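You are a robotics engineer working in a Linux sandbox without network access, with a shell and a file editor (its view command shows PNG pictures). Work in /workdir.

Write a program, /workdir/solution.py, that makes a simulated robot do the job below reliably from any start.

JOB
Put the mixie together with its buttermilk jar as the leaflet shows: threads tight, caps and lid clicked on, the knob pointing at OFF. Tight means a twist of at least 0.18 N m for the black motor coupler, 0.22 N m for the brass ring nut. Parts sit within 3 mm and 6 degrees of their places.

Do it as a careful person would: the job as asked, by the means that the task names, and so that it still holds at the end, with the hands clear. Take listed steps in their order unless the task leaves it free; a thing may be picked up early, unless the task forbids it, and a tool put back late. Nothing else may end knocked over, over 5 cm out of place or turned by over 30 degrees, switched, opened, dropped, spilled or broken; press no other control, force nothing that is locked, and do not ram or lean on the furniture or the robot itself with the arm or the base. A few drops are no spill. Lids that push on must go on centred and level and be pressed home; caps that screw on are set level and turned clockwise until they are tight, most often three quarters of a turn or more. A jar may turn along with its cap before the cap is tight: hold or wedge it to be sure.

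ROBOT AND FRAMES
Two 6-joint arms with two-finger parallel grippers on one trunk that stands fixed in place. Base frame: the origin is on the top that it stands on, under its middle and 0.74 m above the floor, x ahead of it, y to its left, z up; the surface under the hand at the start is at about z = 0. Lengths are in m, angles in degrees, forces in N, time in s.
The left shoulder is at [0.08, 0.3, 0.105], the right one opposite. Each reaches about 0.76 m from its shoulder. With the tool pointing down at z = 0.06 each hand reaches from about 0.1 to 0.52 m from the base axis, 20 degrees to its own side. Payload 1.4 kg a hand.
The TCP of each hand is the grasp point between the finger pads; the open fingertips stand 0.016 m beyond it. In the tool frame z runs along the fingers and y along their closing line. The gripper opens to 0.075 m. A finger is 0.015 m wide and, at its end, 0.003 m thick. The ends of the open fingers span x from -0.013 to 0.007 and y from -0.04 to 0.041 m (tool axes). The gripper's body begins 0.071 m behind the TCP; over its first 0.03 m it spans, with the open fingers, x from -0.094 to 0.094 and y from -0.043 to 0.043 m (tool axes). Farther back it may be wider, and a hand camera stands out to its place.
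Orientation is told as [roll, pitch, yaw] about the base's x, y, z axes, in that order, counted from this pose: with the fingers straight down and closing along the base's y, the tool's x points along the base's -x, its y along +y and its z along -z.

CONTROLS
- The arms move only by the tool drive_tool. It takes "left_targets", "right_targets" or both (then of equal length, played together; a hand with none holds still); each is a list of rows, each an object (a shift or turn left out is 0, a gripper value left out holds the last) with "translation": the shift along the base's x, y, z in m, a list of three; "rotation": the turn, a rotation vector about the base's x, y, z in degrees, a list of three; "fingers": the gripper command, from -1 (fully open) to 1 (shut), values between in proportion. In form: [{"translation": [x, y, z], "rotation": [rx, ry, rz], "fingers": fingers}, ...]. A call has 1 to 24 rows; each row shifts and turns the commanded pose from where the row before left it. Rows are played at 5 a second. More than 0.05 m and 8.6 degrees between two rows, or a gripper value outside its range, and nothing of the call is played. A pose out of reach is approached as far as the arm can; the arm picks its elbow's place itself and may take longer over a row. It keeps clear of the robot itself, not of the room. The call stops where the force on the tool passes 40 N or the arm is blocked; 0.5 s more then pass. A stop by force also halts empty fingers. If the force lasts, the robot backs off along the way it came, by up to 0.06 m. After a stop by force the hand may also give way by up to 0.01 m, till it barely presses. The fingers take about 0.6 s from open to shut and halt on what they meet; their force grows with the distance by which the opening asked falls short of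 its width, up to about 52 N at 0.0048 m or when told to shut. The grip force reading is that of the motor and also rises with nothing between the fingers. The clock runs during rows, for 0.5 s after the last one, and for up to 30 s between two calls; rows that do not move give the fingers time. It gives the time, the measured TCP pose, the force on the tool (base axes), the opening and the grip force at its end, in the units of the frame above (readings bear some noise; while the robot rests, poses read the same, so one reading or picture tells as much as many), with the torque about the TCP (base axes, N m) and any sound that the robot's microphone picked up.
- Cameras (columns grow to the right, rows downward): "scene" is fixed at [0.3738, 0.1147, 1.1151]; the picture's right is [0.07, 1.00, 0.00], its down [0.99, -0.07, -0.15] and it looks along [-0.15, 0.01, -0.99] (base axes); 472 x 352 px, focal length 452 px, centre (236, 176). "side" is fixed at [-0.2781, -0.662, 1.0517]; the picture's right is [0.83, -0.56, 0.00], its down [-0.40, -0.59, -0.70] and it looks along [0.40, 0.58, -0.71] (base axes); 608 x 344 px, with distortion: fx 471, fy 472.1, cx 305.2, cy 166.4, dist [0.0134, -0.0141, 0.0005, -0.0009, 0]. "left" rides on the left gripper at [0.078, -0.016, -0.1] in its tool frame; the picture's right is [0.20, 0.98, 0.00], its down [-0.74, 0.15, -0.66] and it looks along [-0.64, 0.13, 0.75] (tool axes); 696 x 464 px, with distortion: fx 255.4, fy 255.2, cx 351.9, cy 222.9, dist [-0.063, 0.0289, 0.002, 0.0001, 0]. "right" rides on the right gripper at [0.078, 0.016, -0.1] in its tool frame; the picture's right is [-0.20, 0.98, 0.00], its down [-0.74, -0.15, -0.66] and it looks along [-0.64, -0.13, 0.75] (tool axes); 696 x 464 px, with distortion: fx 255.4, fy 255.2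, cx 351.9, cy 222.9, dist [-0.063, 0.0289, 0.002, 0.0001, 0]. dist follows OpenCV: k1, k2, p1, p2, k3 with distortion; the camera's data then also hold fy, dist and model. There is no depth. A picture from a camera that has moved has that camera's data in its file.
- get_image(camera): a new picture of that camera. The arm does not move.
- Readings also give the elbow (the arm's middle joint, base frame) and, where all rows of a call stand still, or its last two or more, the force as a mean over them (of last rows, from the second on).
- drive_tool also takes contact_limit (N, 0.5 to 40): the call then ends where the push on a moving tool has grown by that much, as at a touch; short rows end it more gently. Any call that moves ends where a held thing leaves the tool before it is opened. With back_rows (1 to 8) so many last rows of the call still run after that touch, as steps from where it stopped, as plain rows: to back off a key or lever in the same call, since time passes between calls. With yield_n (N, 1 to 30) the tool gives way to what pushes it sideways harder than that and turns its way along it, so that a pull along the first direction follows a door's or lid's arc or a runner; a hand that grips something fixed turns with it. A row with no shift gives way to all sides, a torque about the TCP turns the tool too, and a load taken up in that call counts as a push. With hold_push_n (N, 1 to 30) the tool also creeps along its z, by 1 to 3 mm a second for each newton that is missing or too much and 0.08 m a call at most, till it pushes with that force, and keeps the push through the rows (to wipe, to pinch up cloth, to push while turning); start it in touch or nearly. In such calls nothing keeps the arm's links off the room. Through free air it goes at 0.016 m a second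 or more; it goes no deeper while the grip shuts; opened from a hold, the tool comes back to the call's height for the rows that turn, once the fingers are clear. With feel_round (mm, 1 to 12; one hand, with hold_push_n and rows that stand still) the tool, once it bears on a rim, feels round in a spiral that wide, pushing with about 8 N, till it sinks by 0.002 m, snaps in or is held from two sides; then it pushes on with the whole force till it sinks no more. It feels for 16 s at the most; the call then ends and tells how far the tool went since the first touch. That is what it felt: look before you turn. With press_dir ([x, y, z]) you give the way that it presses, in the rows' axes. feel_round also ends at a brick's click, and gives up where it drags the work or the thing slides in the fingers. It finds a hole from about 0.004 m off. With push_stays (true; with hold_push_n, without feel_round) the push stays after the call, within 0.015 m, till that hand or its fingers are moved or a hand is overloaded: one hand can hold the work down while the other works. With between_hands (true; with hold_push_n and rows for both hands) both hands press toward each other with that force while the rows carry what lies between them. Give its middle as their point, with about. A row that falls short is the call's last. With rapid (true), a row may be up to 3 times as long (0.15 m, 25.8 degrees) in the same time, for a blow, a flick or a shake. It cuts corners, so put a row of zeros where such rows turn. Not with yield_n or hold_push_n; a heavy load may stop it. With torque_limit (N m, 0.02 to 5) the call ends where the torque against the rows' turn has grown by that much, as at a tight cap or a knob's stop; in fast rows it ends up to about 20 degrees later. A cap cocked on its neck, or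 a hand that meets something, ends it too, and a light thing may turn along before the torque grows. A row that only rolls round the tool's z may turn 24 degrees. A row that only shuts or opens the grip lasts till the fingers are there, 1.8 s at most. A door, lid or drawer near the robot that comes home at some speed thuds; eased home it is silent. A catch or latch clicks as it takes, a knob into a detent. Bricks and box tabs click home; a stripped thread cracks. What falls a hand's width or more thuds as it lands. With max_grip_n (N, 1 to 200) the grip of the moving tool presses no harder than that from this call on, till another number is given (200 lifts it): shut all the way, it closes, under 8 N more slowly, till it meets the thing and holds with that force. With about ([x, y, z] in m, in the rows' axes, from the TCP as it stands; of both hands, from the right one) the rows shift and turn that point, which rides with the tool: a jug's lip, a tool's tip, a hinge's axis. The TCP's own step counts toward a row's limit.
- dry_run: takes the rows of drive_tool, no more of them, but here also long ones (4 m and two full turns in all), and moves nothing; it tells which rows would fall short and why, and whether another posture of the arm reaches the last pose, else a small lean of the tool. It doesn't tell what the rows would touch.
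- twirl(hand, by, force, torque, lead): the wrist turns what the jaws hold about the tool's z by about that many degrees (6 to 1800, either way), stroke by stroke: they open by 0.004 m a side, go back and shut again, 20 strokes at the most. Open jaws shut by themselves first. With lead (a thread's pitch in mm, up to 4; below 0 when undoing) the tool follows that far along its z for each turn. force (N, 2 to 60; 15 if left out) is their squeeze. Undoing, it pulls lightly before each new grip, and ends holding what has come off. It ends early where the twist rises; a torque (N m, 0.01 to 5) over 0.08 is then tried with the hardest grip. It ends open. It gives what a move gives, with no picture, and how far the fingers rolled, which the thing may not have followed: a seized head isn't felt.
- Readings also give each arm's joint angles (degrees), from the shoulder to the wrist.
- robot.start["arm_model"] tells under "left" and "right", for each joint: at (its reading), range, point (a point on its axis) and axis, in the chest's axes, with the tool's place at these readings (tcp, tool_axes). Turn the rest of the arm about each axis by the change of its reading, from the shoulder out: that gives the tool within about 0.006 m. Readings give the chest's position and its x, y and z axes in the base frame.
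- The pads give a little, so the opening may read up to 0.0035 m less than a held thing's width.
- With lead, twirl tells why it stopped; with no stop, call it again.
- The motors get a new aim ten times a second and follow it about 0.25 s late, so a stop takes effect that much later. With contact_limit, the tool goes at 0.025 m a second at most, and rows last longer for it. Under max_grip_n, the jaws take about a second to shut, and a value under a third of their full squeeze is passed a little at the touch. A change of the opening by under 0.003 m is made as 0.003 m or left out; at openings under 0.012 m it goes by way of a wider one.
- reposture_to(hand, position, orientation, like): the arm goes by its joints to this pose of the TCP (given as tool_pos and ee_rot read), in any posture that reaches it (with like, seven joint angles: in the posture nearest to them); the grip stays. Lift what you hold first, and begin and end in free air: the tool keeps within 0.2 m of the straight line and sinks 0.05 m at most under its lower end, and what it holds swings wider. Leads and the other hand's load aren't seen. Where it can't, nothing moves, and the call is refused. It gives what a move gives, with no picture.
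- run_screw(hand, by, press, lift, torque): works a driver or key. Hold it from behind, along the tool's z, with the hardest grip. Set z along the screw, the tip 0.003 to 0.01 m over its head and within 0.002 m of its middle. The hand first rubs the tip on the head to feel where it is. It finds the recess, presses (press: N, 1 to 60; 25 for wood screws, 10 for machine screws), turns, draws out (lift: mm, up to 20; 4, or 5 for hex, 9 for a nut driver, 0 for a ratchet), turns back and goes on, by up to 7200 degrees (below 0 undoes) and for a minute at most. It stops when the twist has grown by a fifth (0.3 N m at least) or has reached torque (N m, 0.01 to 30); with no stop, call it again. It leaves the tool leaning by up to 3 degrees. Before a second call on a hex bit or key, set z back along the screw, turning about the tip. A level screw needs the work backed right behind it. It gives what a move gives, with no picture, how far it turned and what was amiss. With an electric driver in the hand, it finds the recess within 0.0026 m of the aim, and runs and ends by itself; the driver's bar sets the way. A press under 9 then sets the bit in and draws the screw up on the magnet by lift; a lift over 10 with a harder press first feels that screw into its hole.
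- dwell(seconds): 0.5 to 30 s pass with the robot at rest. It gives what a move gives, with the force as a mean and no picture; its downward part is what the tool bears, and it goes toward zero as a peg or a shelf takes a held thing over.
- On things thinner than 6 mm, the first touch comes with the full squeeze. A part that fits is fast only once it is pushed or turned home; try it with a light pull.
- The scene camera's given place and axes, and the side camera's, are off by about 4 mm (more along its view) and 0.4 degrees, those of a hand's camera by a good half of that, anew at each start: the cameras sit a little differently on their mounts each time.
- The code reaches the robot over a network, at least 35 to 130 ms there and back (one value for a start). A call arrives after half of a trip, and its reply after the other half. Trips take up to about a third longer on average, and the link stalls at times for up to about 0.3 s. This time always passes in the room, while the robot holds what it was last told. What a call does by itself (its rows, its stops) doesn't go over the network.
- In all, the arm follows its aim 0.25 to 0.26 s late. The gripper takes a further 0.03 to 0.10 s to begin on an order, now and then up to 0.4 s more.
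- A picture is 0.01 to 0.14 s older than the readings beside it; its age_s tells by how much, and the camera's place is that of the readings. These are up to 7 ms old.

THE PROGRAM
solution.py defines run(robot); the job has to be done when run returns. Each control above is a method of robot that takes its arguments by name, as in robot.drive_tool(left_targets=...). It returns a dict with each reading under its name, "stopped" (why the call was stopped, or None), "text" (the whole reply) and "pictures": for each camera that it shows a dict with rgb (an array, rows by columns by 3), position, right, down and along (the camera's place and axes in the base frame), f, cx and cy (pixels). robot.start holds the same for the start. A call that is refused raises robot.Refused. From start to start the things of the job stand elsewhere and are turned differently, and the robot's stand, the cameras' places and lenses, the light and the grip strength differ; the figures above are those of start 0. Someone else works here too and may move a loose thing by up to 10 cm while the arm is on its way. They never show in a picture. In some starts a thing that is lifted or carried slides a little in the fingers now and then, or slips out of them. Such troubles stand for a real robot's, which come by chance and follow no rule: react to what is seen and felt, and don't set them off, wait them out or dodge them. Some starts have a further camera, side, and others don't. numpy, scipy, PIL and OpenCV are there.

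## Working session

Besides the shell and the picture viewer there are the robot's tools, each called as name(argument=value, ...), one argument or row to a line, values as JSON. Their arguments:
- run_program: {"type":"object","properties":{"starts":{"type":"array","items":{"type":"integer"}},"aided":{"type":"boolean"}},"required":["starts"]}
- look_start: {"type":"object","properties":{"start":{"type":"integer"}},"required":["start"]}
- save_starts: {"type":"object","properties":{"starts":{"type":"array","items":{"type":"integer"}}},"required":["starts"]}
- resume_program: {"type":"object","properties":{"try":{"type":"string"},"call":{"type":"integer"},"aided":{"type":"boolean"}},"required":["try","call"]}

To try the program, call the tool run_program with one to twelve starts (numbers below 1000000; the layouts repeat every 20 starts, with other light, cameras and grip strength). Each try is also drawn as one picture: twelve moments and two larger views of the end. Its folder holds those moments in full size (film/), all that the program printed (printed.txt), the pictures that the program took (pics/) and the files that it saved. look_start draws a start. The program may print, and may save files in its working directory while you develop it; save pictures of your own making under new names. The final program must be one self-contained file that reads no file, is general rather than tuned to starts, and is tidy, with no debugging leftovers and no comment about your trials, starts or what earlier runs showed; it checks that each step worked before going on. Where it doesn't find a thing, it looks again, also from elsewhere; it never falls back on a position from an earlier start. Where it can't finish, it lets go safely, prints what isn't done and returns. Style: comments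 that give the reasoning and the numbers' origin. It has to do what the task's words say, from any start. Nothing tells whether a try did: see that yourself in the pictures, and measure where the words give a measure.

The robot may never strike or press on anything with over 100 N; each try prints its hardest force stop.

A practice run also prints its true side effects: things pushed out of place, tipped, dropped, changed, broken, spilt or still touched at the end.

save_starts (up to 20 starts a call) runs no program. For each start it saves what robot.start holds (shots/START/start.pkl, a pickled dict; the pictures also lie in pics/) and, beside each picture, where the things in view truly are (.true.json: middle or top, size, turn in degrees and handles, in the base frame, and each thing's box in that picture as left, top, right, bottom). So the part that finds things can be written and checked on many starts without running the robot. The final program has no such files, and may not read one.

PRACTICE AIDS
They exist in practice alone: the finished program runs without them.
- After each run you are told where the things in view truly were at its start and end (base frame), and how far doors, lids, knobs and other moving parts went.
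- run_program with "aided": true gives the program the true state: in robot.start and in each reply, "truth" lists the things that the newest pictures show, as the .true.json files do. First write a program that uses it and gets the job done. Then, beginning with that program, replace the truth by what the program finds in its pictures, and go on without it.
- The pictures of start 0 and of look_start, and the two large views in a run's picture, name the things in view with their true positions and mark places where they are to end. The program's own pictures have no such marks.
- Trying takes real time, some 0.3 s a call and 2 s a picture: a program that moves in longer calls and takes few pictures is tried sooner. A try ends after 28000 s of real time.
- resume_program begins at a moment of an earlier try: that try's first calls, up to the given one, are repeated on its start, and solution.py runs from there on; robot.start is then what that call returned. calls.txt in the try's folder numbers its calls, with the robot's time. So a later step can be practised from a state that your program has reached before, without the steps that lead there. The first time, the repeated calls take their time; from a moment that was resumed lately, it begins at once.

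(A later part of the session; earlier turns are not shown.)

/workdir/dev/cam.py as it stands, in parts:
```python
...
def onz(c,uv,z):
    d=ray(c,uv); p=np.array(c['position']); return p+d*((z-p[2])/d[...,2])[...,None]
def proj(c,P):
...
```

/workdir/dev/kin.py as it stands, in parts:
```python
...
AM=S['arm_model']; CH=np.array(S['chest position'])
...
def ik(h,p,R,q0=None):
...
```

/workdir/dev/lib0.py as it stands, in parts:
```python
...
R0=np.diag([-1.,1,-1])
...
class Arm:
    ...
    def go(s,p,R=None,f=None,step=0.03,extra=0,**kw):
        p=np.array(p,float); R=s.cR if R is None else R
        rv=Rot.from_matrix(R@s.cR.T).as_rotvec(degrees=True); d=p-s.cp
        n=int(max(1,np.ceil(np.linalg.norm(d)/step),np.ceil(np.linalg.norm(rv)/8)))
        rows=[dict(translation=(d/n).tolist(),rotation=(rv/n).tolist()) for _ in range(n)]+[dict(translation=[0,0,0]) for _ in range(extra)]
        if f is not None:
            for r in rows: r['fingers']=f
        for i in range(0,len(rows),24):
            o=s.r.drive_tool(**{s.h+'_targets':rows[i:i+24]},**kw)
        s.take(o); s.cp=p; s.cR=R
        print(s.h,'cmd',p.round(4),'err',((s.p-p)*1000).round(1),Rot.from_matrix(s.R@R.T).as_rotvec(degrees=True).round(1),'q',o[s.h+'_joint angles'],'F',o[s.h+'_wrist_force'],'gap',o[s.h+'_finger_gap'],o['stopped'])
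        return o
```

View /workdir/pics/t.png

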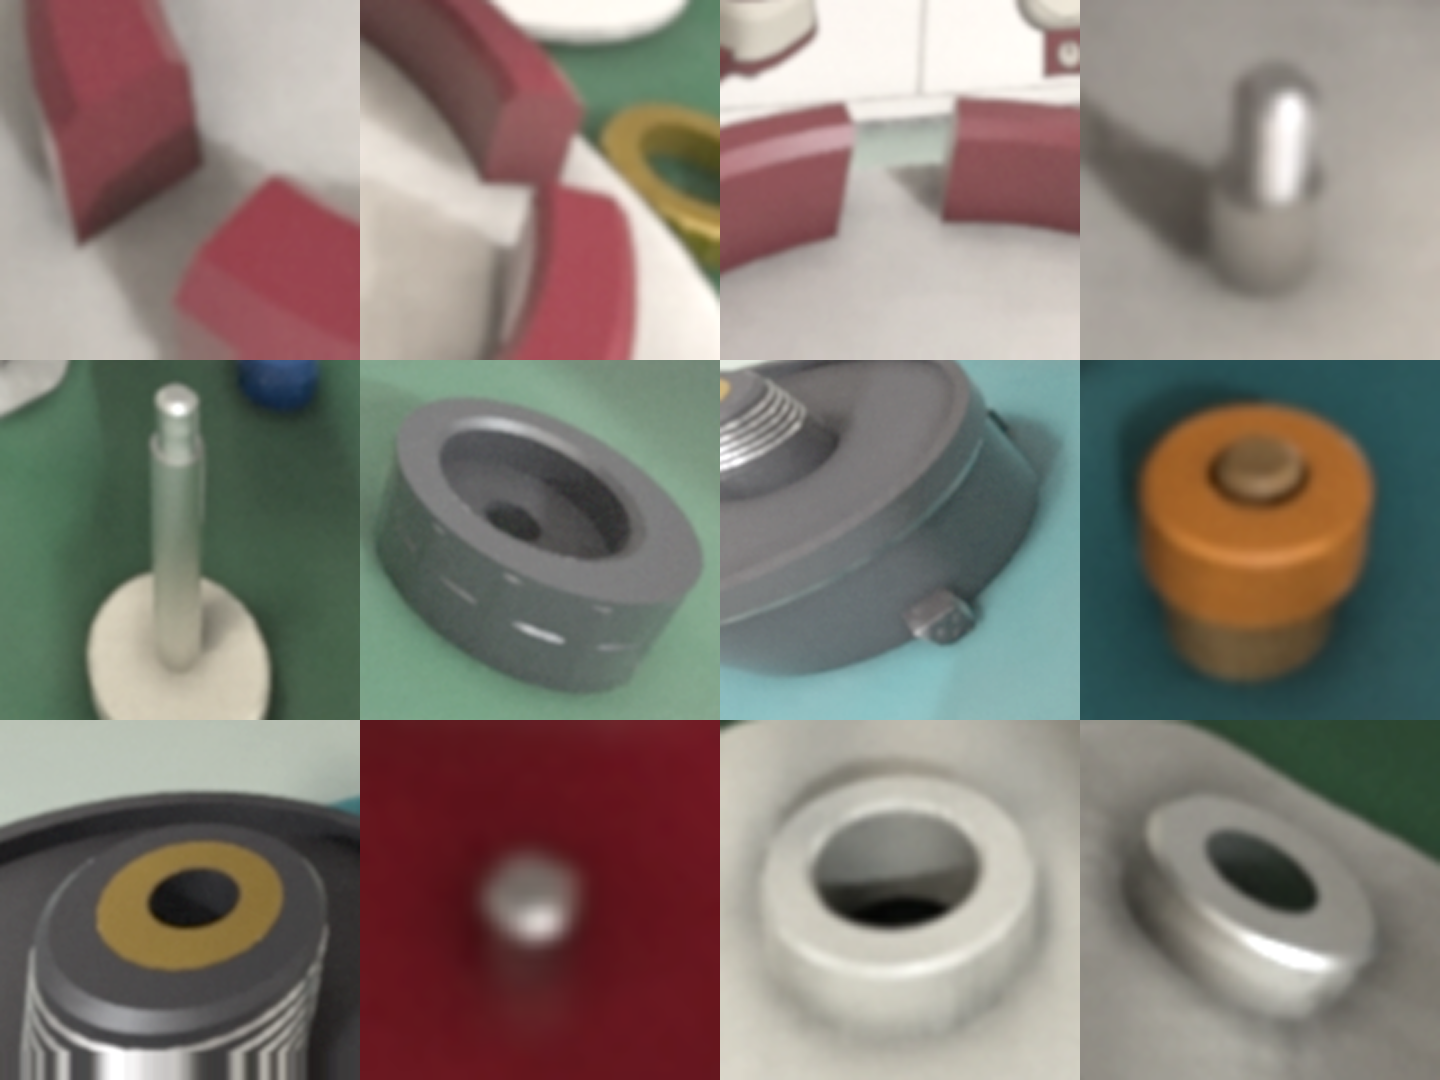

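```bash
cd /workdir; mkdir -p src; cat > src/p1_geom.py <<'EOF'
import cv2
import numpy as np
from scipy.spatial import ConvexHull
from scipy.spatial.transform import Rotation

MM = 1e-3
X, Y, Z = np.eye(3)


# ---------------------------------------------------------------- geometry

def unit(v):
    return v / np.maximum(np.linalg.norm(v, axis=-1, keepdims=True), 1e-12)


def rot(vec):
    """Matrix of a rotation vector in radians."""
    return Rotation.from_rotvec(vec).as_matrix()


def rotvec(R):
    return Rotation.from_matrix(R).as_rotvec()


def turn(axis, degrees):
    return rot(np.asarray(axis, float) * np.radians(degrees))


def wrap(degrees):
    return (degrees + 180.0) % 360.0 - 180.0


def heading(v):
    return float(np.degrees(np.arctan2(v[1], v[0])))


def angle_between(a, b):
    return float(np.degrees(np.arccos(np.clip(unit(a) @ unit(b), -1, 1))))


def swing(a, b):
    """The smallest rotation that takes direction a to direction b."""
    return rot(unit(np.cross(a, b)) * np.radians(angle_between(a, b)))


def skew(v):
    return np.array([[0, -v[2], v[1]], [v[2], 0, -v[0]], [-v[1], v[0], 0]])


class Pose:
    def __init__(self, R=None, p=None):
        self.R = np.eye(3) if R is None else np.array(R, float)
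        self.p = np.zeros(3) if p is None else np.array(p, float)

    def __matmul__(self, other):
        return Pose(self.R @ other.R, self.R @ other.p + self.p)

    def __call__(self, points):
        return np.asarray(points) @ self.R.T + self.p

    def inv(self):
        return Pose(self.R.T, -self.R.T @ self.p)

    def nudged(self, d):
        """Shifted by d[:3] and turned about its own origin by d[3:], both in the parent's axes."""
        return Pose(rot(d[3:]) @ self.R, self.p + d[:3])

    def shifted(self, d):
        return Pose(self.R, self.p + d)

    def turned(self, R, about):
        return Pose(R @ self.R, about + R @ (self.p - about))

    def minus(self, other):
        return np.r_[self.p - other.p, rotvec(self.R @ other.R.T)]


class Convex:
    """A convex solid; it only serves to tell what it hides."""

    def __init__(self, corners):
        self.corners = np.array(corners, float)
        self.planes = np.unique(ConvexHull(self.corners).equations.round(7), axis=0)

    def hides(self, eye, points, grow=0.0):
        a = self.planes[:, :3] @ eye + self.planes[:, 3] - grow
        b = (points - eye) @ self.planes[:, :3].T
        t = -a / np.where(np.abs(b) < 1e-12, 1e-12, b)
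        enter = np.where(b < 0, t, 0).max(1)
        leave = np.where(b >= 0, t, 1).min(1)
        return np.maximum(enter, 0) < np.minimum(leave, 0.995)


class Lathe:
    """A solid of revolution.

    The profile lists (radius, height, look) in mm, counter-clockwise round the material. `look`
    says how the circle at that corner shows in a picture: '-' not usable, 'o' only where it is an
    outline, 'c' also as a crease or colour border. An added 's' makes the outline of the face that
    follows usable too.
    """

    def __init__(self, profile):
        self.rz = np.array([c[:2] for c in profile], float) * MM
        self.look = [c[2] for c in profile]

    def edges(self, eye, spacing):
        """Points and tangents of the edges that face the eye, and the profile corner of each."""
        rz = self.rz
        step = np.roll(rz, -1, 0) - rz
        normal = unit(np.c_[step[:, 1], -step[:, 0]])
        rho, az = np.hypot(eye[0], eye[1]), np.arctan2(eye[1], eye[0])
        out = []
        for i, ((r, z), look) in enumerate(zip(rz, self.look)):
            if look[0] != '-':
                n = int(np.clip(2 * np.pi * r / spacing, 10, 110))
                a = az + (np.arange(n) + 0.5) * 2 * np.pi / n
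                before, after = (normal[k, 0] * (rho * np.cos(a - az) - r) + normal[k, 1] * (eye[2] - z) > 0
                                 for k in (i - 1, i))
                a = a[(before | after) if look[0] == 'c' else (before ^ after)]
                c, s = np.cos(a), np.sin(a)
                out.append(np.c_[r * c, r * s, z + 0 * c, -s, c, 0 * c, i + 0 * c])
            if 's' in look and abs(normal[i, 0]) * rho > 1e-6:
                cos = (r - normal[i, 1] / normal[i, 0] * (eye[2] - z)) / rho
                n = int(np.clip(np.linalg.norm(step[i]) / spacing, 1, 25))
                f = (np.arange(n) + 0.5) / n
                q = rz[i] + f[:, None] * step[i]
                for a in (az + np.arccos(cos), az - np.arccos(cos)) if abs(cos) < 1 else ():
                    c, s = np.cos(a), np.sin(a)
                    along = unit(np.array([step[i, 0] * c, step[i, 0] * s, step[i, 1]]))
                    out.append(np.c_[q[:, 0] * c, q[:, 0] * s, q[:, 1], np.tile(along, (n, 1)), i + f])
        out = np.vstack(out) if out else np.zeros((0, 7))
        return out[:, :3], out[:, 3:6], out[:, 6]

    def hides(self, eye, points, grow=0.0):
        """Whether the sight line to each point crosses one of the cone faces."""
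        d = eye - points
        length = np.linalg.norm(d, axis=1, keepdims=True)
        d = d / length
        r0, z0 = self.rz.T
        dr, dz = (np.roll(self.rz, -1, 0) - self.rz).T
        dz = np.where(np.abs(dz) < 2e-5, 2e-5, dz)
        # Along the line the face's radius is u + v t; it is met where that equals the line's radius.
        u = r0 + dr / dz * (points[:, 2:] - z0)
        v = dr / dz * d[:, 2:]
        a = (d[:, :2] ** 2).sum(1, keepdims=True) - v * v
        b = (d[:, :2] * points[:, :2]).sum(1, keepdims=True) - u * v
        c = (points[:, :2] ** 2).sum(1, keepdims=True) - u * u
        a = np.where(np.abs(a) < 1e-12, 1e-12, a)
        disc = b * b - a * c
        root = np.sqrt(np.maximum(disc, 0))
        hit = np.zeros(len(points), bool)
        for t in ((-b + root) / a, (-b - root) / a):
            f = (points[:, 2:] + t * d[:, 2:] - z0) / dz
            hit |= ((disc > 0) & (t > 0.7 * MM) & (t < length) & (f >= 0) & (f <= 1)).any(1)
        return hit


class Lines:
    """Straight edges, as pairs of end points in mm."""

    def __init__(self, pairs):
        self.pairs = np.array(pairs, float) * MM

    def edges(self, eye, spacing):
        out = []
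        for i, (a, b) in enumerate(self.pairs):
            n = int(np.clip(np.linalg.norm(b - a) / spacing, 2, 40))
            f = (np.arange(n) + 0.5) / n
            out.append(np.c_[a + f[:, None] * (b - a), np.tile(unit(b - a), (n, 1)), i + f])
        out = np.vstack(out)
        return out[:, :3], out[:, 3:6], out[:, 6]


class Picture:
    """One camera picture with its lens model; points are given in the camera's frame."""

    def __init__(self, data):
        self.rgb = np.asarray(data['rgb'])
        self.focal = np.array([data['f'], data.get('fy', data['f'])], float)
        self.centre = np.array([data['cx'], data['cy']], float) - 0.5
        self.dist = np.array(data.get('dist', np.zeros(5)), float)
        u, _, vt = np.linalg.svd(np.array([data['right'], data['down'], data['along']], float).T)
        self.given = Pose(u @ vt, data['position'])
        self.size = np.array(self.rgb.shape[1::-1])
        self.smooth = cv2.GaussianBlur(self.rgb.astype(np.float32), (0, 0), 0.6)

    def project(self, q):
        depth = np.maximum(q[..., 2], 1e-3)
        x, y = np.clip(q[..., 0] / depth, -3, 3), np.clip(q[..., 1] / depth, -3, 3)
        k1, k2, p1, p2, k3 = self.dist
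        r2 = x * x + y * y
        g = 1 + np.minimum(r2, 3) * (k1 + np.minimum(r2, 3) * (k2 + np.minimum(r2, 3) * k3))
        return np.stack([x * g + 2 * p1 * x * y + p2 * (r2 + 2 * x * x),
                         y * g + p1 * (r2 + 2 * y * y) + 2 * p2 * x * y], -1) * self.focal + self.centre

    def inside(self, q, margin):
        uv = self.project(q)
        return (q[..., 2] > 0.02) & ((uv > margin) & (uv < self.size - 1 - margin)).all(-1)

    def sample(self, uv):
        uv = uv.astype(np.float32)
        return cv2.remap(self.smooth, uv[..., 0], uv[..., 1], cv2.INTER_LINEAR, borderMode=cv2.BORDER_REPLICATE)
EOF
cat > dev/shapes0.py <<'EOF'
SH=dict(
shield=[(4.5,0,'-'),(19,0,'os'),(19,8,'c'),(4.5,8,'c')],
coupler=[(3.3,0,'-'),(16,0,'os'),(16,19,'c'),(11,19,'-'),(10,18,'c'),(10,11,'-'),(3.3,11,'c')],
spindle=[(0,0,'-'),(9,0,'-'),(9,7,'-'),(16,7,'os'),(16,11,'c'),(4,11,'-s'),(4,68,'-'),(3,68,'-s'),(3,75,'o'),(2,76,'o'),(0,76,'-')],
nut=[(14.5,0,'o'),(22,0,'os'),(22,10,'o'),(21,11,'o'),(14.5,11,'c')],
whipper=[(4.3,0,'-'),(27,1.5,'o'),(27,2.5,'o'),(9,3,'-s'),(9,11,'o'),(8,12,'o'),(4.3,12,'c')],
cap=[(0,0,'-'),(11,0,'os'),(11,14,'os'),(8,17,'c'),(0,17,'-')],
lid=[(50,0,'-'),(55,0,'-'),(55,8,'-'),(62,8,'os'),(62,12,'c'),(16,15,'-s'),(16,26,'o'),(15,27,'o'),(10,27,'c'),(10,12,'-')],
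stopper=[(0,0,'-'),(9,0,'os'),(9,9,'-'),(16,9,'os'),(16,19,'os'),(14,21,'c'),(0,21,'-')],
knob=[(0,0,'-'),(18,0,'os'),(18,16,'os'),(16,18,'o'),(0,18,'-')],
seal=[(14.5,0,'-'),(26,0,'os'),(26,5,'c'),(14.5,5,'-')],
spacer=[(4.5,0,'-'),(10,0,'os'),(10,7.5,'c'),(9.5,8,'o'),(4.5,8,'o')],
foot=[(44,0,'-'),(47,0,'os'),(47,38,'-'),(50,38,'os'),(50,46,'c'),(46.5,46,'c'),(46.5,43,'-'),(14,43,'-s'),(14,63,'o'),(12,65,'-'),(9,65,'c'),(4.3,65,'c'),(4.3,40,'-'),(44,40,'-')],
jar=[(15,0,'o'),(44,0,'os'),(57,65,'-'),(60,65,'o'),(60,68,'o'),(56,68,'c'),(43,2,'c'),(15,2,'o')],
motor=[(0,60,'-'),(59,60,'-'),(59,103,'cs'),(59,116,'o'),(58,117,'o'),(51,117,'o'),(49,115,'o'),(49,103,'c'),(4,103,'-s'),(4,110,'-'),(3.2,110,'-s'),(3.2,116,'o'),(2,117,'o'),(0,117,'-')])
EOF
cat > dev/ba.py <<'EOF'
import sys,pickle; sys.path[:0]=['/workdir/src','/workdir/dev']
from p1_geom import *
from shapes0 import SH
MIX=np.array([[.33,.33,.33],[1,-1,0],[.5,.5,-1]]).T.astype('f4')
def samples(pic,cam,objs,mask=None,sp=3):
    out=[]
    for n,(sh,T) in objs.items():
        eye=T.inv()(cam.p)
        P,Tn,idx=sh.edges(eye,sp*np.linalg.norm(eye-Z*(sh.rz[:,1].max() if hasattr(sh,'rz') else 0))/pic.focal[0])
        W=T(P); q=cam.inv()(W); ok=pic.inside(q,5)
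        for m,(s2,T2) in objs.items():
            if ok.any() and hasattr(s2,'hides'): ok[ok]&=~s2.hides(T2.inv()(cam.p),T2.inv()(W[ok]))
        if mask is not None and ok.any():
            uv=pic.project(q[ok]).round().astype(int); ok[ok]&=~mask[uv[:,1],uv[:,0]]
        if ok.sum()<6: continue
        P,Tn,idx,W,q=P[ok],Tn[ok],idx[ok],W[ok],q[ok]
        uv=pic.project(q)
        J=np.stack([(pic.project(q+cam.R[k]*1e-5)-uv)/1e-5 for k in range(3)],-1)
        t=unit(np.einsum('nij,nj->ni',J,Tn@T.R.T)); nr=np.c_[-t[:,1],t[:,0]]
        out.append(dict(name=n,P=P,W=W,idx=idx,uv=uv,n=nr,J=np.einsum('ni,nij->nj',nr,J)))
    return out
def grad(pic,uv,n,rng):
    s=np.arange(-rng-1,rng+1.01,.5); t=np.c_[n[:,1],-n[:,0]]
    c=sum(pic.sample(uv[:,None]+s[None,:,None]*n[:,None]+k*t[:,None]) for k in (-1,0,1))/3
    g=np.linalg.norm((c[:,2:]-c[:,:-2])@MIX,axis=-1)
    return s[1:-1],g,g/(c[:,1:-1].mean(-1)+20)
def measure(pic,uv,n,rng):
    s,g,gn=grad(pic,uv,n,rng)
    pk=(g[:,1:-1]>=g[:,2:])&(g[:,1:-1]>g[:,:-2])
    st=gn[:,1:-1]**2/(gn[:,1:-1]**2+.05**2)
    sc=pk*st*np.exp(-.5*(s[1:-1]/(rng*.6))**2)
    k=sc.argmax(1); i=np.arange(len(k))
    a,b,c=g[i,k],g[i,k+1],g[i,k+2]
    d=s[k+1]+.25*(a-c)/np.minimum(a-2*b+c,-1e-6)
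    w=st[i,k]*pk[i,k]
    return np.where(w>0,d,0),w
def coarse(pic,cam,objs,mask,R=24):
    S=samples(pic,cam,objs,mask)
    if not S: return cam
    uv,n,J,W=(np.vstack([s[k] for s in S]) for k in('uv','n','J','W'))
    s,g,gn=grad(pic,uv,n,R+14); st=gn**2/(gn**2+.08**2)
    st=cv2.GaussianBlur(st,(21,1),3)
    A=np.c_[-J,-np.cross(W-cam.p,J)]
    rs=np.random.RandomState(0); mu=np.zeros(6); sd=np.r_[[.003]*3,[.04]*3]; C=np.diag(sd**2)
    for it in range(7):
        D=rs.multivariate_normal(mu,C,3000 if it==0 else 800)
        k=np.clip(((D@A.T-s[0])*2).round().astype(int),0,len(s)-1)
        sc=st[np.arange(len(A)),k].mean(1)-.002*((D/sd)**2).sum(1)
        E=D[np.argsort(-sc)[:20]]; mu=E[:5].mean(0); C=np.cov(E.T)+np.diag((sd*.05)**2)
    return cam.nudged(mu)
def refine(pic,cam,objs,mask,prior,sd,rngs=(6,4,3,2,2)):
    H=np.zeros((6,6));q=0
    for rng in rngs:
        S=samples(pic,cam,objs,mask)
        if not S: break
        uv,n,J,W=(np.vstack([s[k] for s in S]) for k in('uv','n','J','W'))
        d,w=measure(pic,uv,n,rng); A=np.c_[-J,-np.cross(W-cam.p,J)]; x=np.zeros(6)
        for _ in range(4):
            ww=w/(1+((d-A@x)/(rng*.3))**2); H=A.T@(A*ww[:,None])
            x=np.linalg.solve(H+np.diag(sd**-2.),A.T@(ww*d)+prior.minus(cam)/sd**2)
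        cam=cam.nudged(x); q=((np.abs(d-A@x)<1)*w).mean()
    return cam,H,q
def draw(pic,cam,objs,mask,k=2):
    im=cv2.resize((255*(pic.rgb[:,:,::-1]/255.)**.7).astype('u1'),None,fx=k,fy=k,interpolation=cv2.INTER_CUBIC)
    for s in samples(pic,cam,objs,mask):
        for u in s['uv']: cv2.circle(im,tuple((((u+.5)*k-.5)*16).round().astype(int).tolist()),12,(0,255,255),-1,cv2.LINE_AA,4)
    return im
def layout(motor,green,teal):
    def F(c): return Pose(turn(Z,c[2]+90),[c[0],c[1],0])
    o={}
    for n,p in dict(shield=(-115,105,4),coupler=(-115,25,4),spindle=(-115,-55,4),nut=(-25,100,4),whipper=(-25,10,4),cap=(-25,-80,4),lid=(85,60,4),stopper=(90,-90,4)).items(): o[n]=F(green)@Pose(None,np.array(p)*MM)
    for n,p in dict(seal=(-110,-100,12),spacer=(-20,-100,12),knob=(75,-100,4),foot=(-95,75,4),jar=(75,65,4)).items(): o[n]=F(teal)@Pose(None,np.array(p)*MM)
    o['motor']=F(motor)@Pose(None,[.03,0,0])
    return o
EOF
cat > dev/t1.py <<'EOF'
from ba import *
L=pickle.load(open('/workdir/runs/004_start9/log.pkl','rb'))
objs={n:(Lathe(SH[n]),T) for n,T in layout((.277,.11,-92),(.357,-.17,-90),(.325,.412,-85)).items()}
masks={}
for h in('left','right'):
    m=np.zeros((464,696),'u1')
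    P=np.array([[200,0],[146,100],[175,165],[268,272],[282,272],[292,170],[335,110],[445,110],[410,298],[424,298],[568,172],[520,55],[490,0]])
    if h=='right': P[:,0]=689-P[:,0]
    cv2.fillPoly(m,[P],1); masks[h]=cv2.dilate(m,np.ones((7,7)))[::-1,::-1]>0
V=[];sd=np.r_[[.005]*3,[.05]*3]
for i,(h,o,p) in enumerate(L):
    pic=Picture(p); cam=coarse(pic,pic.given,objs,masks[h])
    cam,H,q=refine(pic,cam,objs,masks[h],pic.given,sd)
    d=cam.minus(pic.given); print(i,h,(d[:3]*1e3).round(1),np.degrees(d[3:]).round(1),round(q,2))
    V.append(dict(h=h,o=o,pic=pic,cam=cam,H=H,q=q,mask=masks[h]))
pickle.dump((V,objs),open('/workdir/dev/v1.pkl','wb'))
EOF
cd dev; time python3 t1.py
```

```text
0 left [-3.  -7.4 10.3] [ 3.1 -0.1  2.3] 0.51
1 left [-3.5 -8.2 10.9] [ 3.2 -0.1  2. ] 0.5
2 left [-3.5 -7.4 10. ] [ 3.1 -0.2  2.2] 0.51
3 left [-4.3 -8.2  9.6] [ 3.  -0.3  2. ] 0.51
4 left [-4.5 -7.8  9.9] [ 3.  -0.3  1.9] 0.49
5 left [-3.3 -7.9 10.6] [ 3.2 -0.3  2.2] 0.5
6 left [-4.1 -8.9  9.9] [ 3.1 -0.3  2. ] 0.5
7 left [-4.3 -8.7 10.2] [ 3.1 -0.3  2. ] 0.49
8 left [-2.7 -8.  10.8] [3.2 0.2 1.9] 0.46
9 left [-4.2 -8.4  9.9] [ 3.1 -0.3  2. ] 0.48
10 left [-3.5 -3.8  7. ] [2.3 0.5 1.9] 0.49
11 left [-1.4 -3.5  6.6] [1.4 1.8 1.5] 0.71
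12 left [0. 0. 0.] [0. 0. 0.] 0
13 left [-6.2 -7.2 10.6] [ 2.7 -0.2  2. ] 0.44
14 left [-2.3  0.4 -1.2] [ 0.6 -1.3  0.9] 0.39
15 left [ 1.   0.8 -1.7] [ 0.9 -0.8  0.7] 0.41
16 left [ 2.1 -3.1 -4.1] [ 1.5 -0.7  1.4] 0.6
17 left [ 7.7 -3.   0.9] [-0.4  1.   1.9] 0.54
18 left [ 5.5 -4.2 -1.3] [-0.2  0.1  1.6] 0.57
19 left [ 6.  -4.4 -0.2] [-0.3  1.2  1.2] 0.59
20 left [ 5.2 -4.6  0.6] [-0.5  1.2  1.7] 0.6
21 left [ 4.5 -3.3 -0.8] [-0.6  0.7  1.8] 0.41
22 left [5.1 1.6 1.8] [-2.1  1.7 -1.3] 0.41
23 left [ 5.7 -4.5 -1. ] [-1.3  0.6  1.7] 0.57
24 left [ 7.2 -2.4 -0.9] [-1.7  0.4  1.7] 0.59
25 left [ 5.5 -4.1 -1.4] [-2.9 -0.4  1.4] 0.57
26 right [ 3.3 -3.4 -2.7] [-0.7  0.2  2.1] 0.68
27 right [ 3.8 -4.2 -4. ] [-1.6 -0.   1.6] 0.56
28 right [ 2.5 -7.  -5. ] [-0.4 -0.4  2.1] 0.62
29 right [ 2.8 -4.4 -3.5] [-1.1 -0.   2.3] 0.57
30 right [ 6.1 -5.2 -3.3] [-2.2 -0.1  1.7] 0.57
31 right [ 2.5 -5.  -3.3] [-1.5 -0.7  2.2] 0.56
32 right [ 1.6 -3.1 -3.5] [-1.7 -0.1  2.3] 0.65
33 right [ 5.  -3.5 -0.5] [-1.7  0.6  1.7] 0.6
34 right [ 3.3 -2.5  0.6] [-1.1  1.7  1.7] 0.73
35 right [ 1.8 -3.6 -2.9] [-0.7  0.3  1.9] 0.48
real	0m6.545s
user	0m10.550s
sys	0m0.495s
```

```bash
cd /workdir/dev; cat >> ba.py <<'EOF'
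import kin
def armJ(h,q,pc):
    m=kin.AM[h]; R=np.eye(3); t=np.zeros(3); A=[];P=[]
    for i in (0,1,3,4,5,6):
        a=unit(np.array(m['axis'][i])); p=np.array(m['point'][i])
        P.append(R@p+t+kin.CH);A.append(R@a)
        Ri=turn(a,q[i]-m['at'][i]); t=t+R@(p-Ri@p); R=R@Ri
    A=np.array(A);P=np.array(P); tcp=R@np.array(m['tcp'])+t+kin.CH
    ms=[(2,1.5,(P[1]+P[2])/2),(3,1.0,(P[2]+P[3])/2),(4,.45,P[4]),(5,.4,P[5]),(6,.7,P[5]*.65+tcp*.35),(6,.08,pc)]
    tau=np.array([sum(np.cross(c-P[j],-9.81*mm*Z)@A[j] for k,mm,c in ms if k>j) for j in range(6)])
    return np.c_[np.cross(A,pc-P),A].T,tau
def armA(v):
    g=v['pic'].given; J,tau=armJ(v['h'],v['o'][v['h']+'_joint angles'],g.p)
    B=np.zeros((6,6));B[:3,:3]=B[3:,3:]=g.R
    return np.c_[J,J*tau,B]
ARMSD=np.r_[[.03]*6,.003,.003,.003,.02,.02,.02,[.003]*3,[.005]*3]
def bundle(V,objs,rng,res=np.r_[[.0007]*3,[.004]*3],shsd=.002,fixed=(),objsd=None):
    off={};N=0
    for i in range(len(V)): off[i]=N;N+=6
    for h in('left','right'): off[h]=N;N+=18
    for n,(sh,T) in objs.items(): off[n]=N;N+=6+sh.rz.size
    rows=[];ds=[];ws=[];tags=[]
    H0=np.zeros((N,N));b0=np.zeros(N)
    for i,v in enumerate(V):
        for s in samples(v['pic'],v['cam'],objs,v['mask']):
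            d,w=measure(v['pic'],s['uv'],s['n'],rng); sh,T=objs[s['name']];o=off[s['name']];J=s['J']
            A=np.zeros((len(d),N)); A[:,off[i]:off[i]+6]=np.c_[-J,-np.cross(s['W']-v['cam'].p,J)]
            A[:,o:o+6]=np.c_[J,np.cross(s['W']-T.p,J)]
            er=((unit(s['P']*[1,1,0])@T.R.T)*J).sum(1); ez=J@T.R[:,2]; k=s['idx'].astype(int);f=s['idx']-k;r=np.arange(len(d))
            for kk,ff in((k,1-f),((k+1)%len(sh.rz),f)): A[r,o+6+2*kk]+=er*ff;A[r,o+7+2*kk]+=ez*ff
            rows.append(A);ds.append(d);ws.append(w);tags+=[(i,s['name'])]*len(d)
        A=np.zeros((6,N));A[:,off[i]:off[i]+6]=np.eye(6);A[:,off[v['h']]:off[v['h']]+18]=-armA(v)
        A/=res[:,None];H0+=A.T@A;b0+=A.T@(v['pic'].given.minus(v['cam'])/res)
    pr=np.zeros(N)
    for h in('left','right'): pr[off[h]:off[h]+18]=ARMSD**-2.
    for n,(sh,T) in objs.items():
        o=off[n]; pr[o:o+6]=np.r_[.0003,.0003,1e-6,1e-6,1e-6,1e-6]**-2.
        s=np.full(sh.rz.shape,shsd); s[sh.rz[:,1]==sh.rz[:,1].max(),1]=1e-9;s[sh.rz[:,1]==0,1]=1e-9
        pr[o+6:o+6+sh.rz.size]=s.ravel()**-2.
        for a in range(len(sh.rz)):
            for c in range(2):
                if abs(sh.rz[a,c]-sh.rz[a-1,c])<2e-5:
                    e=np.zeros(N);e[o+6+2*a+c]=1e6;e[o+6+2*((a-1)%len(sh.rz))+c]=-1e6;H0+=np.outer(e,e)
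    A=np.vstack(rows);d=np.hstack(ds);w=np.hstack(ws);x=np.zeros(N)
    for _ in range(4):
        ww=w/(1+((d-A@x)/(rng*.3))**2)
        x=np.linalg.solve(A.T@(A*ww[:,None])+H0+np.diag(pr),A.T@(ww*d)+b0)
    for i,v in enumerate(V): v['cam']=v['cam'].nudged(x[off[i]:off[i]+6]); v['res']=v['cam'].minus(v['pic'].given)-armA(v)@x[off[v['h']]:off[v['h']]+18]
    for n,(sh,T) in objs.items():
        o=off[n]; sh.rz=(sh.rz+x[o+6:o+6+sh.rz.size].reshape(-1,2)).round(6); objs[n]=(sh,T.nudged(x[o:o+6]))
    print('q',((np.abs(d-A@x)<1)*w).mean())
    return {h:x[off[h]:off[h]+18] for h in('left','right')}
EOF
cat > t2.py <<'EOF'
from ba import *
np.set_printoptions(suppress=True,linewidth=200)
V,objs=pickle.load(open('v1.pkl','rb'))
for rng in (6,6,5,5,4,4,3,3,2,2): a=bundle(V,objs,rng)
for h in a: print(h,np.degrees(a[h][:12]).round(2),(a[h][12:15]*1e3).round(1),np.degrees(a[h][15:]).round(2))
for n,(sh,T) in objs.items(): print(n,(T.p*1e3).round(1),(sh.rz*1e3).round(1).tolist())
for i,v in enumerate(V): print(i,(v['res'][:3]*1e3).round(1),np.degrees(v['res'][3:]).round(2),end=' | ')
pickle.dump((V,objs),open('v2.pkl','wb'))
cv2.imwrite('../pics/t.png',np.vstack([draw(V[i]['pic'],V[i]['cam'],objs,V[i]['mask'])[::-1,::-1][430:] for i in (10,24,31)]))
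EOF
time python3 t2.py
```

```text
q 0.67020243
q 0.6938448
q 0.72118825
q 0.74382603
q 0.69804615
q 0.7584623
q 0.759696
q 0.75909036
q 0.7570168
q 0.6969751
left [-0.08  0.48 -1.59  1.47  0.63  1.33  0.    0.02  0.21  0.02  1.61  0.08] [-0.9  1.9  3.8] [-0.33 -0.18 -0.2 ]
right [ 0.19  0.65 -1.44  1.36  0.7  -2.1   0.   -0.01  0.13  0.17 -0.01  0.03] [-0.5 -0.2  4.4] [-0.12  0.06 -0.01]
shield [240.2 -66.    4. ] [[3.9, 0.0], [19.0, 0.0], [19.0, 8.0], [3.9, 8.0]]
coupler [ 240.6 -146.7    4. ] [[2.7, 0.0], [16.1, 0.0], [16.1, 19.0], [11.0, 19.0], [10.6, 17.8], [10.6, 8.7], [2.7, 8.7]]
spindle [ 240.7 -227.5    4. ] [[0.0, 0.0], [9.0, 0.0], [9.0, 9.4], [16.3, 9.4], [16.3, 15.3], [4.0, 15.3], [4.0, 68.0], [3.1, 68.0], [3.1, 76.0], [2.8, 76.0], [0.0, 76.0]]
nut [331.4 -71.    4. ] [[14.4, 0.0], [22.1, 0.0], [22.1, 10.3], [21.4, 11.0], [14.4, 11.0]]
whipper [ 331.4 -161.7    4. ] [[4.2, 0.0], [27.3, 2.3], [27.3, 2.8], [8.9, 3.0], [8.9, 10.7], [8.4, 12.0], [4.2, 12.0]]
cap [ 331.1 -252.4    4. ] [[0.0, 0.0], [10.7, 0.0], [10.7, 11.4], [9.5, 17.0], [0.0, 17.0]]
lid [ 442.2 -111.2    4. ] [[50.0, 0.0], [55.0, 0.0], [55.0, 6.0], [62.8, 6.0], [62.8, 9.8], [18.3, 15.0], [18.3, 19.2], [9.3, 27.0], [10.2, 27.0], [10.2, 12.0]]
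stopper [ 447.5 -262.5    4. ] [[0.0, 0.0], [8.9, 0.0], [8.9, 7.4], [16.0, 7.4], [16.0, 18.1], [13.2, 21.0], [0.0, 21.0]]
seal [220.  305.1  12. ] [[14.5, 0.0], [26.2, 0.0], [26.2, 5.0], [14.5, 5.0]]
spacer [310.8 312.7  12. ] [[4.7, 0.0], [10.1, 0.0], [10.1, 6.7], [9.4, 8.0], [4.7, 8.0]]
knob [406.2 320.4   4. ] [[0.0, -0.0], [18.2, -0.0], [18.2, 15.1], [15.7, 18.0], [0.0, 18.0]]
foot [221.3 483.3   4. ] [[44.0, 0.0], [46.2, 0.0], [46.2, 39.0], [50.5, 39.0], [50.5, 47.1], [46.5, 47.1], [46.5, 43.0], [14.5, 43.0], [14.5, 63.8], [12.0, 65.0], [9.2, 65.0], [4.5, 65.0], [4.5, 40.0], [44.0, 40.0]]
jar [393.1 486.6   4. ] [[16.3, 0.0], [49.4, 0.0], [60.5, 68.0], [56.9, 68.0], [56.9, 68.0], [56.9, 68.0], [46.3, 7.7], [16.3, 7.7]]
motor [305.9 109.8  -0. ] [[0.0, 60.0], [56.1, 60.0], [56.1, 100.5], [56.1, 112.5], [51.2, 117.0], [51.1, 117.0], [47.2, 112.7], [47.2, 100.1], [2.3, 100.1], [2.3, 110.0], [2.4, 110.0], [2.4, 111.9], [-1.3, 117.0], [0.0, 117.0]]
0 [0.8 0.6 0.4] [ 0.3  -0.12  0.19] | 1 [0.2 0.1 0.7] [ 0.24 -0.1  -0.08] | 2 [0.7 0.8 0.2] [ 0.27 -0.08  0.15] | 3 [-0.  -0.1  0.3] [ 0.2  -0.11 -0.04] | 4 [-0.2 -0.   0.4] [ 0.23 -0.11 -0.09] | 5 [0.7 0.7 0.9] [ 0.23 -0.12  0.18] | 6 [ 0.1 -0.4  0.3] [ 0.22 -0.1  -0.08] | 7 [ 0.2 -0.   0.4] [ 0.2  -0.1  -0.06] | 8 [ 0.3 -0.1  0.3] [ 0.28 -0.05 -0.02] | 9 [ 0.1 -0.2  0.4] [ 0.21 -0.12 -0.05] | 10 [ 0.3  0.7 -0.3] [ 0.31 -0.22 -0.07] | 11 [0.1 0.4 0.3] [ 0.32 -0.1  -0.11] | 12 [-0. -0.  0.] [ 0. -0.  0.] | 13 [-0.5  0.8  0.2] [ 0.21 -0.13 -0.07] | 14 [-0.9 -0.8 -0.9] [ 0.11 -0.12  0.2 ] | 15 [-0.2 -0.1 -0.6] [0.15 0.01 0.18] | 16 [-0.3  0.6 -1.4] [ 0.29 -0.42  0.21] | 17 [-0.3 -0.8  0.1] [-0.17 -0.17  0.01] | 18 [-0.4 -0.9 -0.2] [-0.27 -0.1   0.03] | 19 [-0.1 -0.6 -0.7] [-0.23 -0.07 -0.14] | 20 [ 0.9 -0.6  0.2] [-0.13 -0.2  -0.21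] | 21 [0.5 0.1 1.4] [-0.31 -0.16  0.01] | 22 [ 1.   1.3 -1.4] [-0.34 -0.34 -0.02] | 23 [0.  0.1 0.5] [-0.53 -0.3  -0.17] | 24 [ 0.6 -0.1 -0. ] [-0.6  -0.7  -0.28] | 25 [ 0.7 -0.6 -1.4] [-0.69 -0.64 -0.16] | 26 [-0.4 -0.4  0.4] [ 0.06  0.01 -0.08] | 27 [-0.5 -0.7 -0.8] [ 0.09 -0.09  0.03] | 28 [ 0.4 -0.1  0.2] [ 0.02 -0.17 -0.15] | 29 [0.  0.3 0.2] [-0.08 -0.01 -0.01] | 30 [-0. -1. -1.] [-0.19  0.11 -0.17] | 31 [-0.2  0.2 -0.2] [-0.17  0.08  0.12] | 32 [0.3 0.8 0.1] [-0.07  0.06  0.12] | 33 [ 0.7 -0.4  0.3] [-0.09 -0.05 -0.01] | 34 [0.6 1.1 0.2] [ 0.17 -0.11  0.16] | 35 [0.6 0.  0.4] [0.17 0.02 0.  ] | 
real	0m14.528s
user	0m26.974s
sys	0m1.275s
```

View /workdir/pics/t.png

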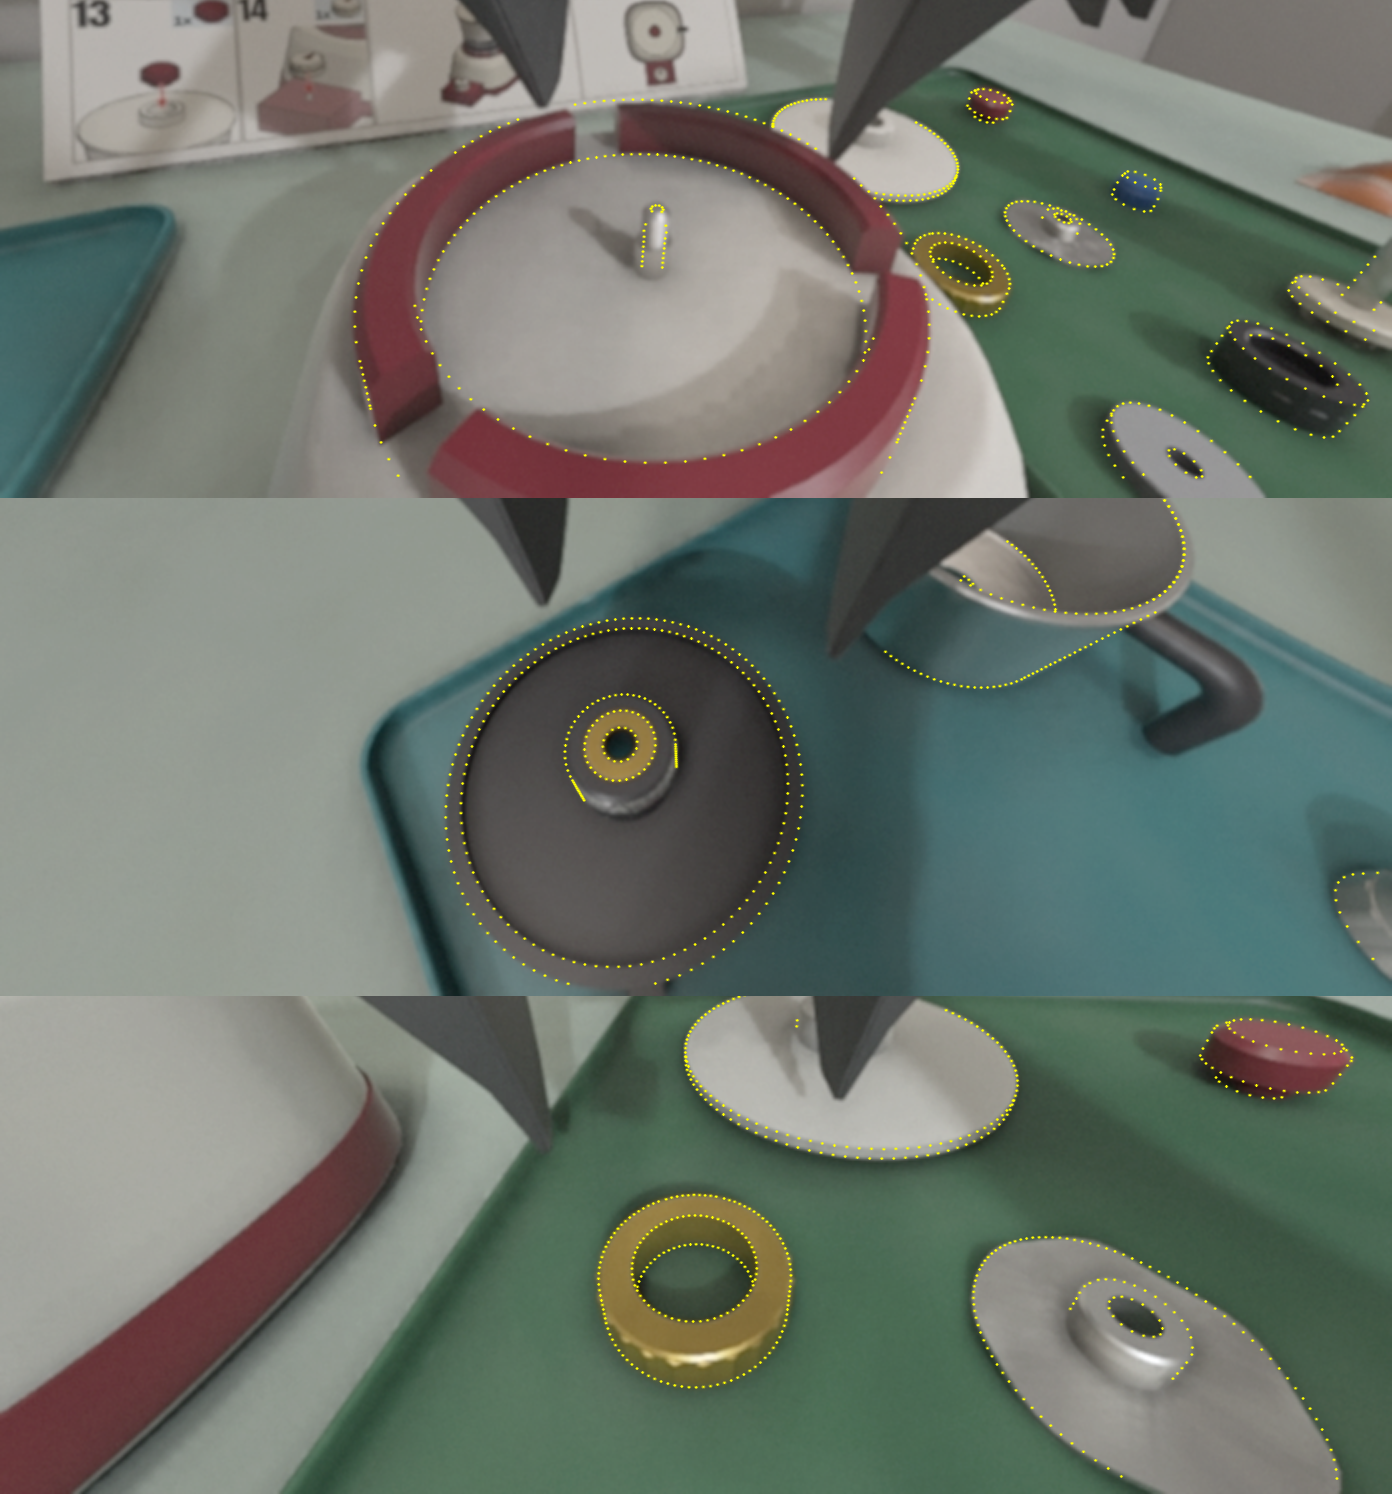

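```bash
cd /workdir; cat > dev/gen1.py <<'EOF'
import sys; sys.path.insert(0,'dev')
import kin,numpy as np
from lib0 import *
rs=np.random.RandomState(1)
def ok(h,p,R,q):
    q,e=kin.ik(h,p,R,q); return q,(e<.1 and q[4]<85 and q[3]>28 and abs(q[6])<110)
out=[]
def T(h,p,lean,side,roll):
    az=np.degrees(np.arctan2(p[1]-(.3 if h=='left' else -.3),p[0]-.06))
    return Rot.from_euler('zxyz'[1:],[side,-lean,az],degrees=True).as_matrix()@Rot.from_euler('z',roll,degrees=True).as_matrix()@R0
for h in('left','right'):
    s=1 if h=='left' else -1
    p0=np.array([.397,.296*s,.115]);Ra=R0.copy();q=None;n=0
    while n<37:
        p=np.array([rs.uniform(.24,.46),rs.uniform(-.02,.42) if s>0 else rs.uniform(-.28,.1),rs.uniform(.11,.26)])
        R=T(h,p,rs.uniform(0,40),rs.uniform(-20,20)*(rs.rand()<.6),rs.uniform(-70,70))
        if n==36: p=np.array([.36,.42*s,.22]);R=T(h,p,30,0,0)
        if n==0: p=np.array([.38,.296*s,.18]);R=T(h,p,20,0,0)
        good=True;qq=q
        for f in np.linspace(.15,1,6):
            pp=p0+(p-p0)*f;RR=Rot.from_rotvec(Rot.from_matrix(R@Ra.T).as_rotvec()*f).as_matrix()@Ra
            if pp[2]<.16 and -.06<pp[1]<.27: good=False;break
            qq,g=ok(h,pp,RR,qq)
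            if not g: good=False;break
        if good or n in(0,36): out.append((h,p.round(4).tolist(),Rot.from_matrix(R).as_rotvec().round(5).tolist()));p0=p;Ra=R;q=qq;n+=1
G=[]
p=np.array([.33,.02,.22])
for roll in (0,-45,-90,45,90): G.append((p.tolist(),Rot.from_matrix(T('left',p,28,0,roll)).as_rotvec().round(5).tolist()))
print('P=',out);print('G=',G)
EOF
(cat dev/lib0.py; python3 dev/gen1.py; cat <<'EOF'
def run(robot):
    A=dict(left=Arm(robot,'left'),right=Arm(robot,'right')); log=[];t=time.time()
    def pic(a,o2=None):
        o=robot.get_image(camera=a.h); log.append((a.h,{k:v for k,v in (o2 or a.o).items() if k!='pictures'},o['pictures'][a.h]))
    for h,p,r in P:
        A[h].go(p,Rot.from_rotvec(r).as_matrix(),extra=2); pic(A[h])
    pickle.dump(log,open('log.pkl','wb')); log.clear()
    L=A['left'];R=A['right']
    R.go([.27,-.07,.26],E(0,-62,50),extra=2)
    for p,r in G:
        L.go(p,Rot.from_rotvec(r).as_matrix(),extra=2); pic(R,L.o)
    R.go([.36,-.42,.22],E(0,-30,-20),extra=2)
    L.go([.5,.5,.15],E(0,-45,20),extra=2)
    for f in (-1,-.5,0,.5,1):
        for a in (L,R):
            a.go(a.cp,f=f,extra=4); pic(a)
    pickle.dump(log,open('log2.pkl','wb'))
    print('\n'*300,t,time.time()-t)
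EOF
) > solution.py; sed -i "s/^        print(s.h,'cmd'/        if 0: print(s.h,'cmd'/; s/'.n'\*300,//" solution.py
```

```text
(no output)
```

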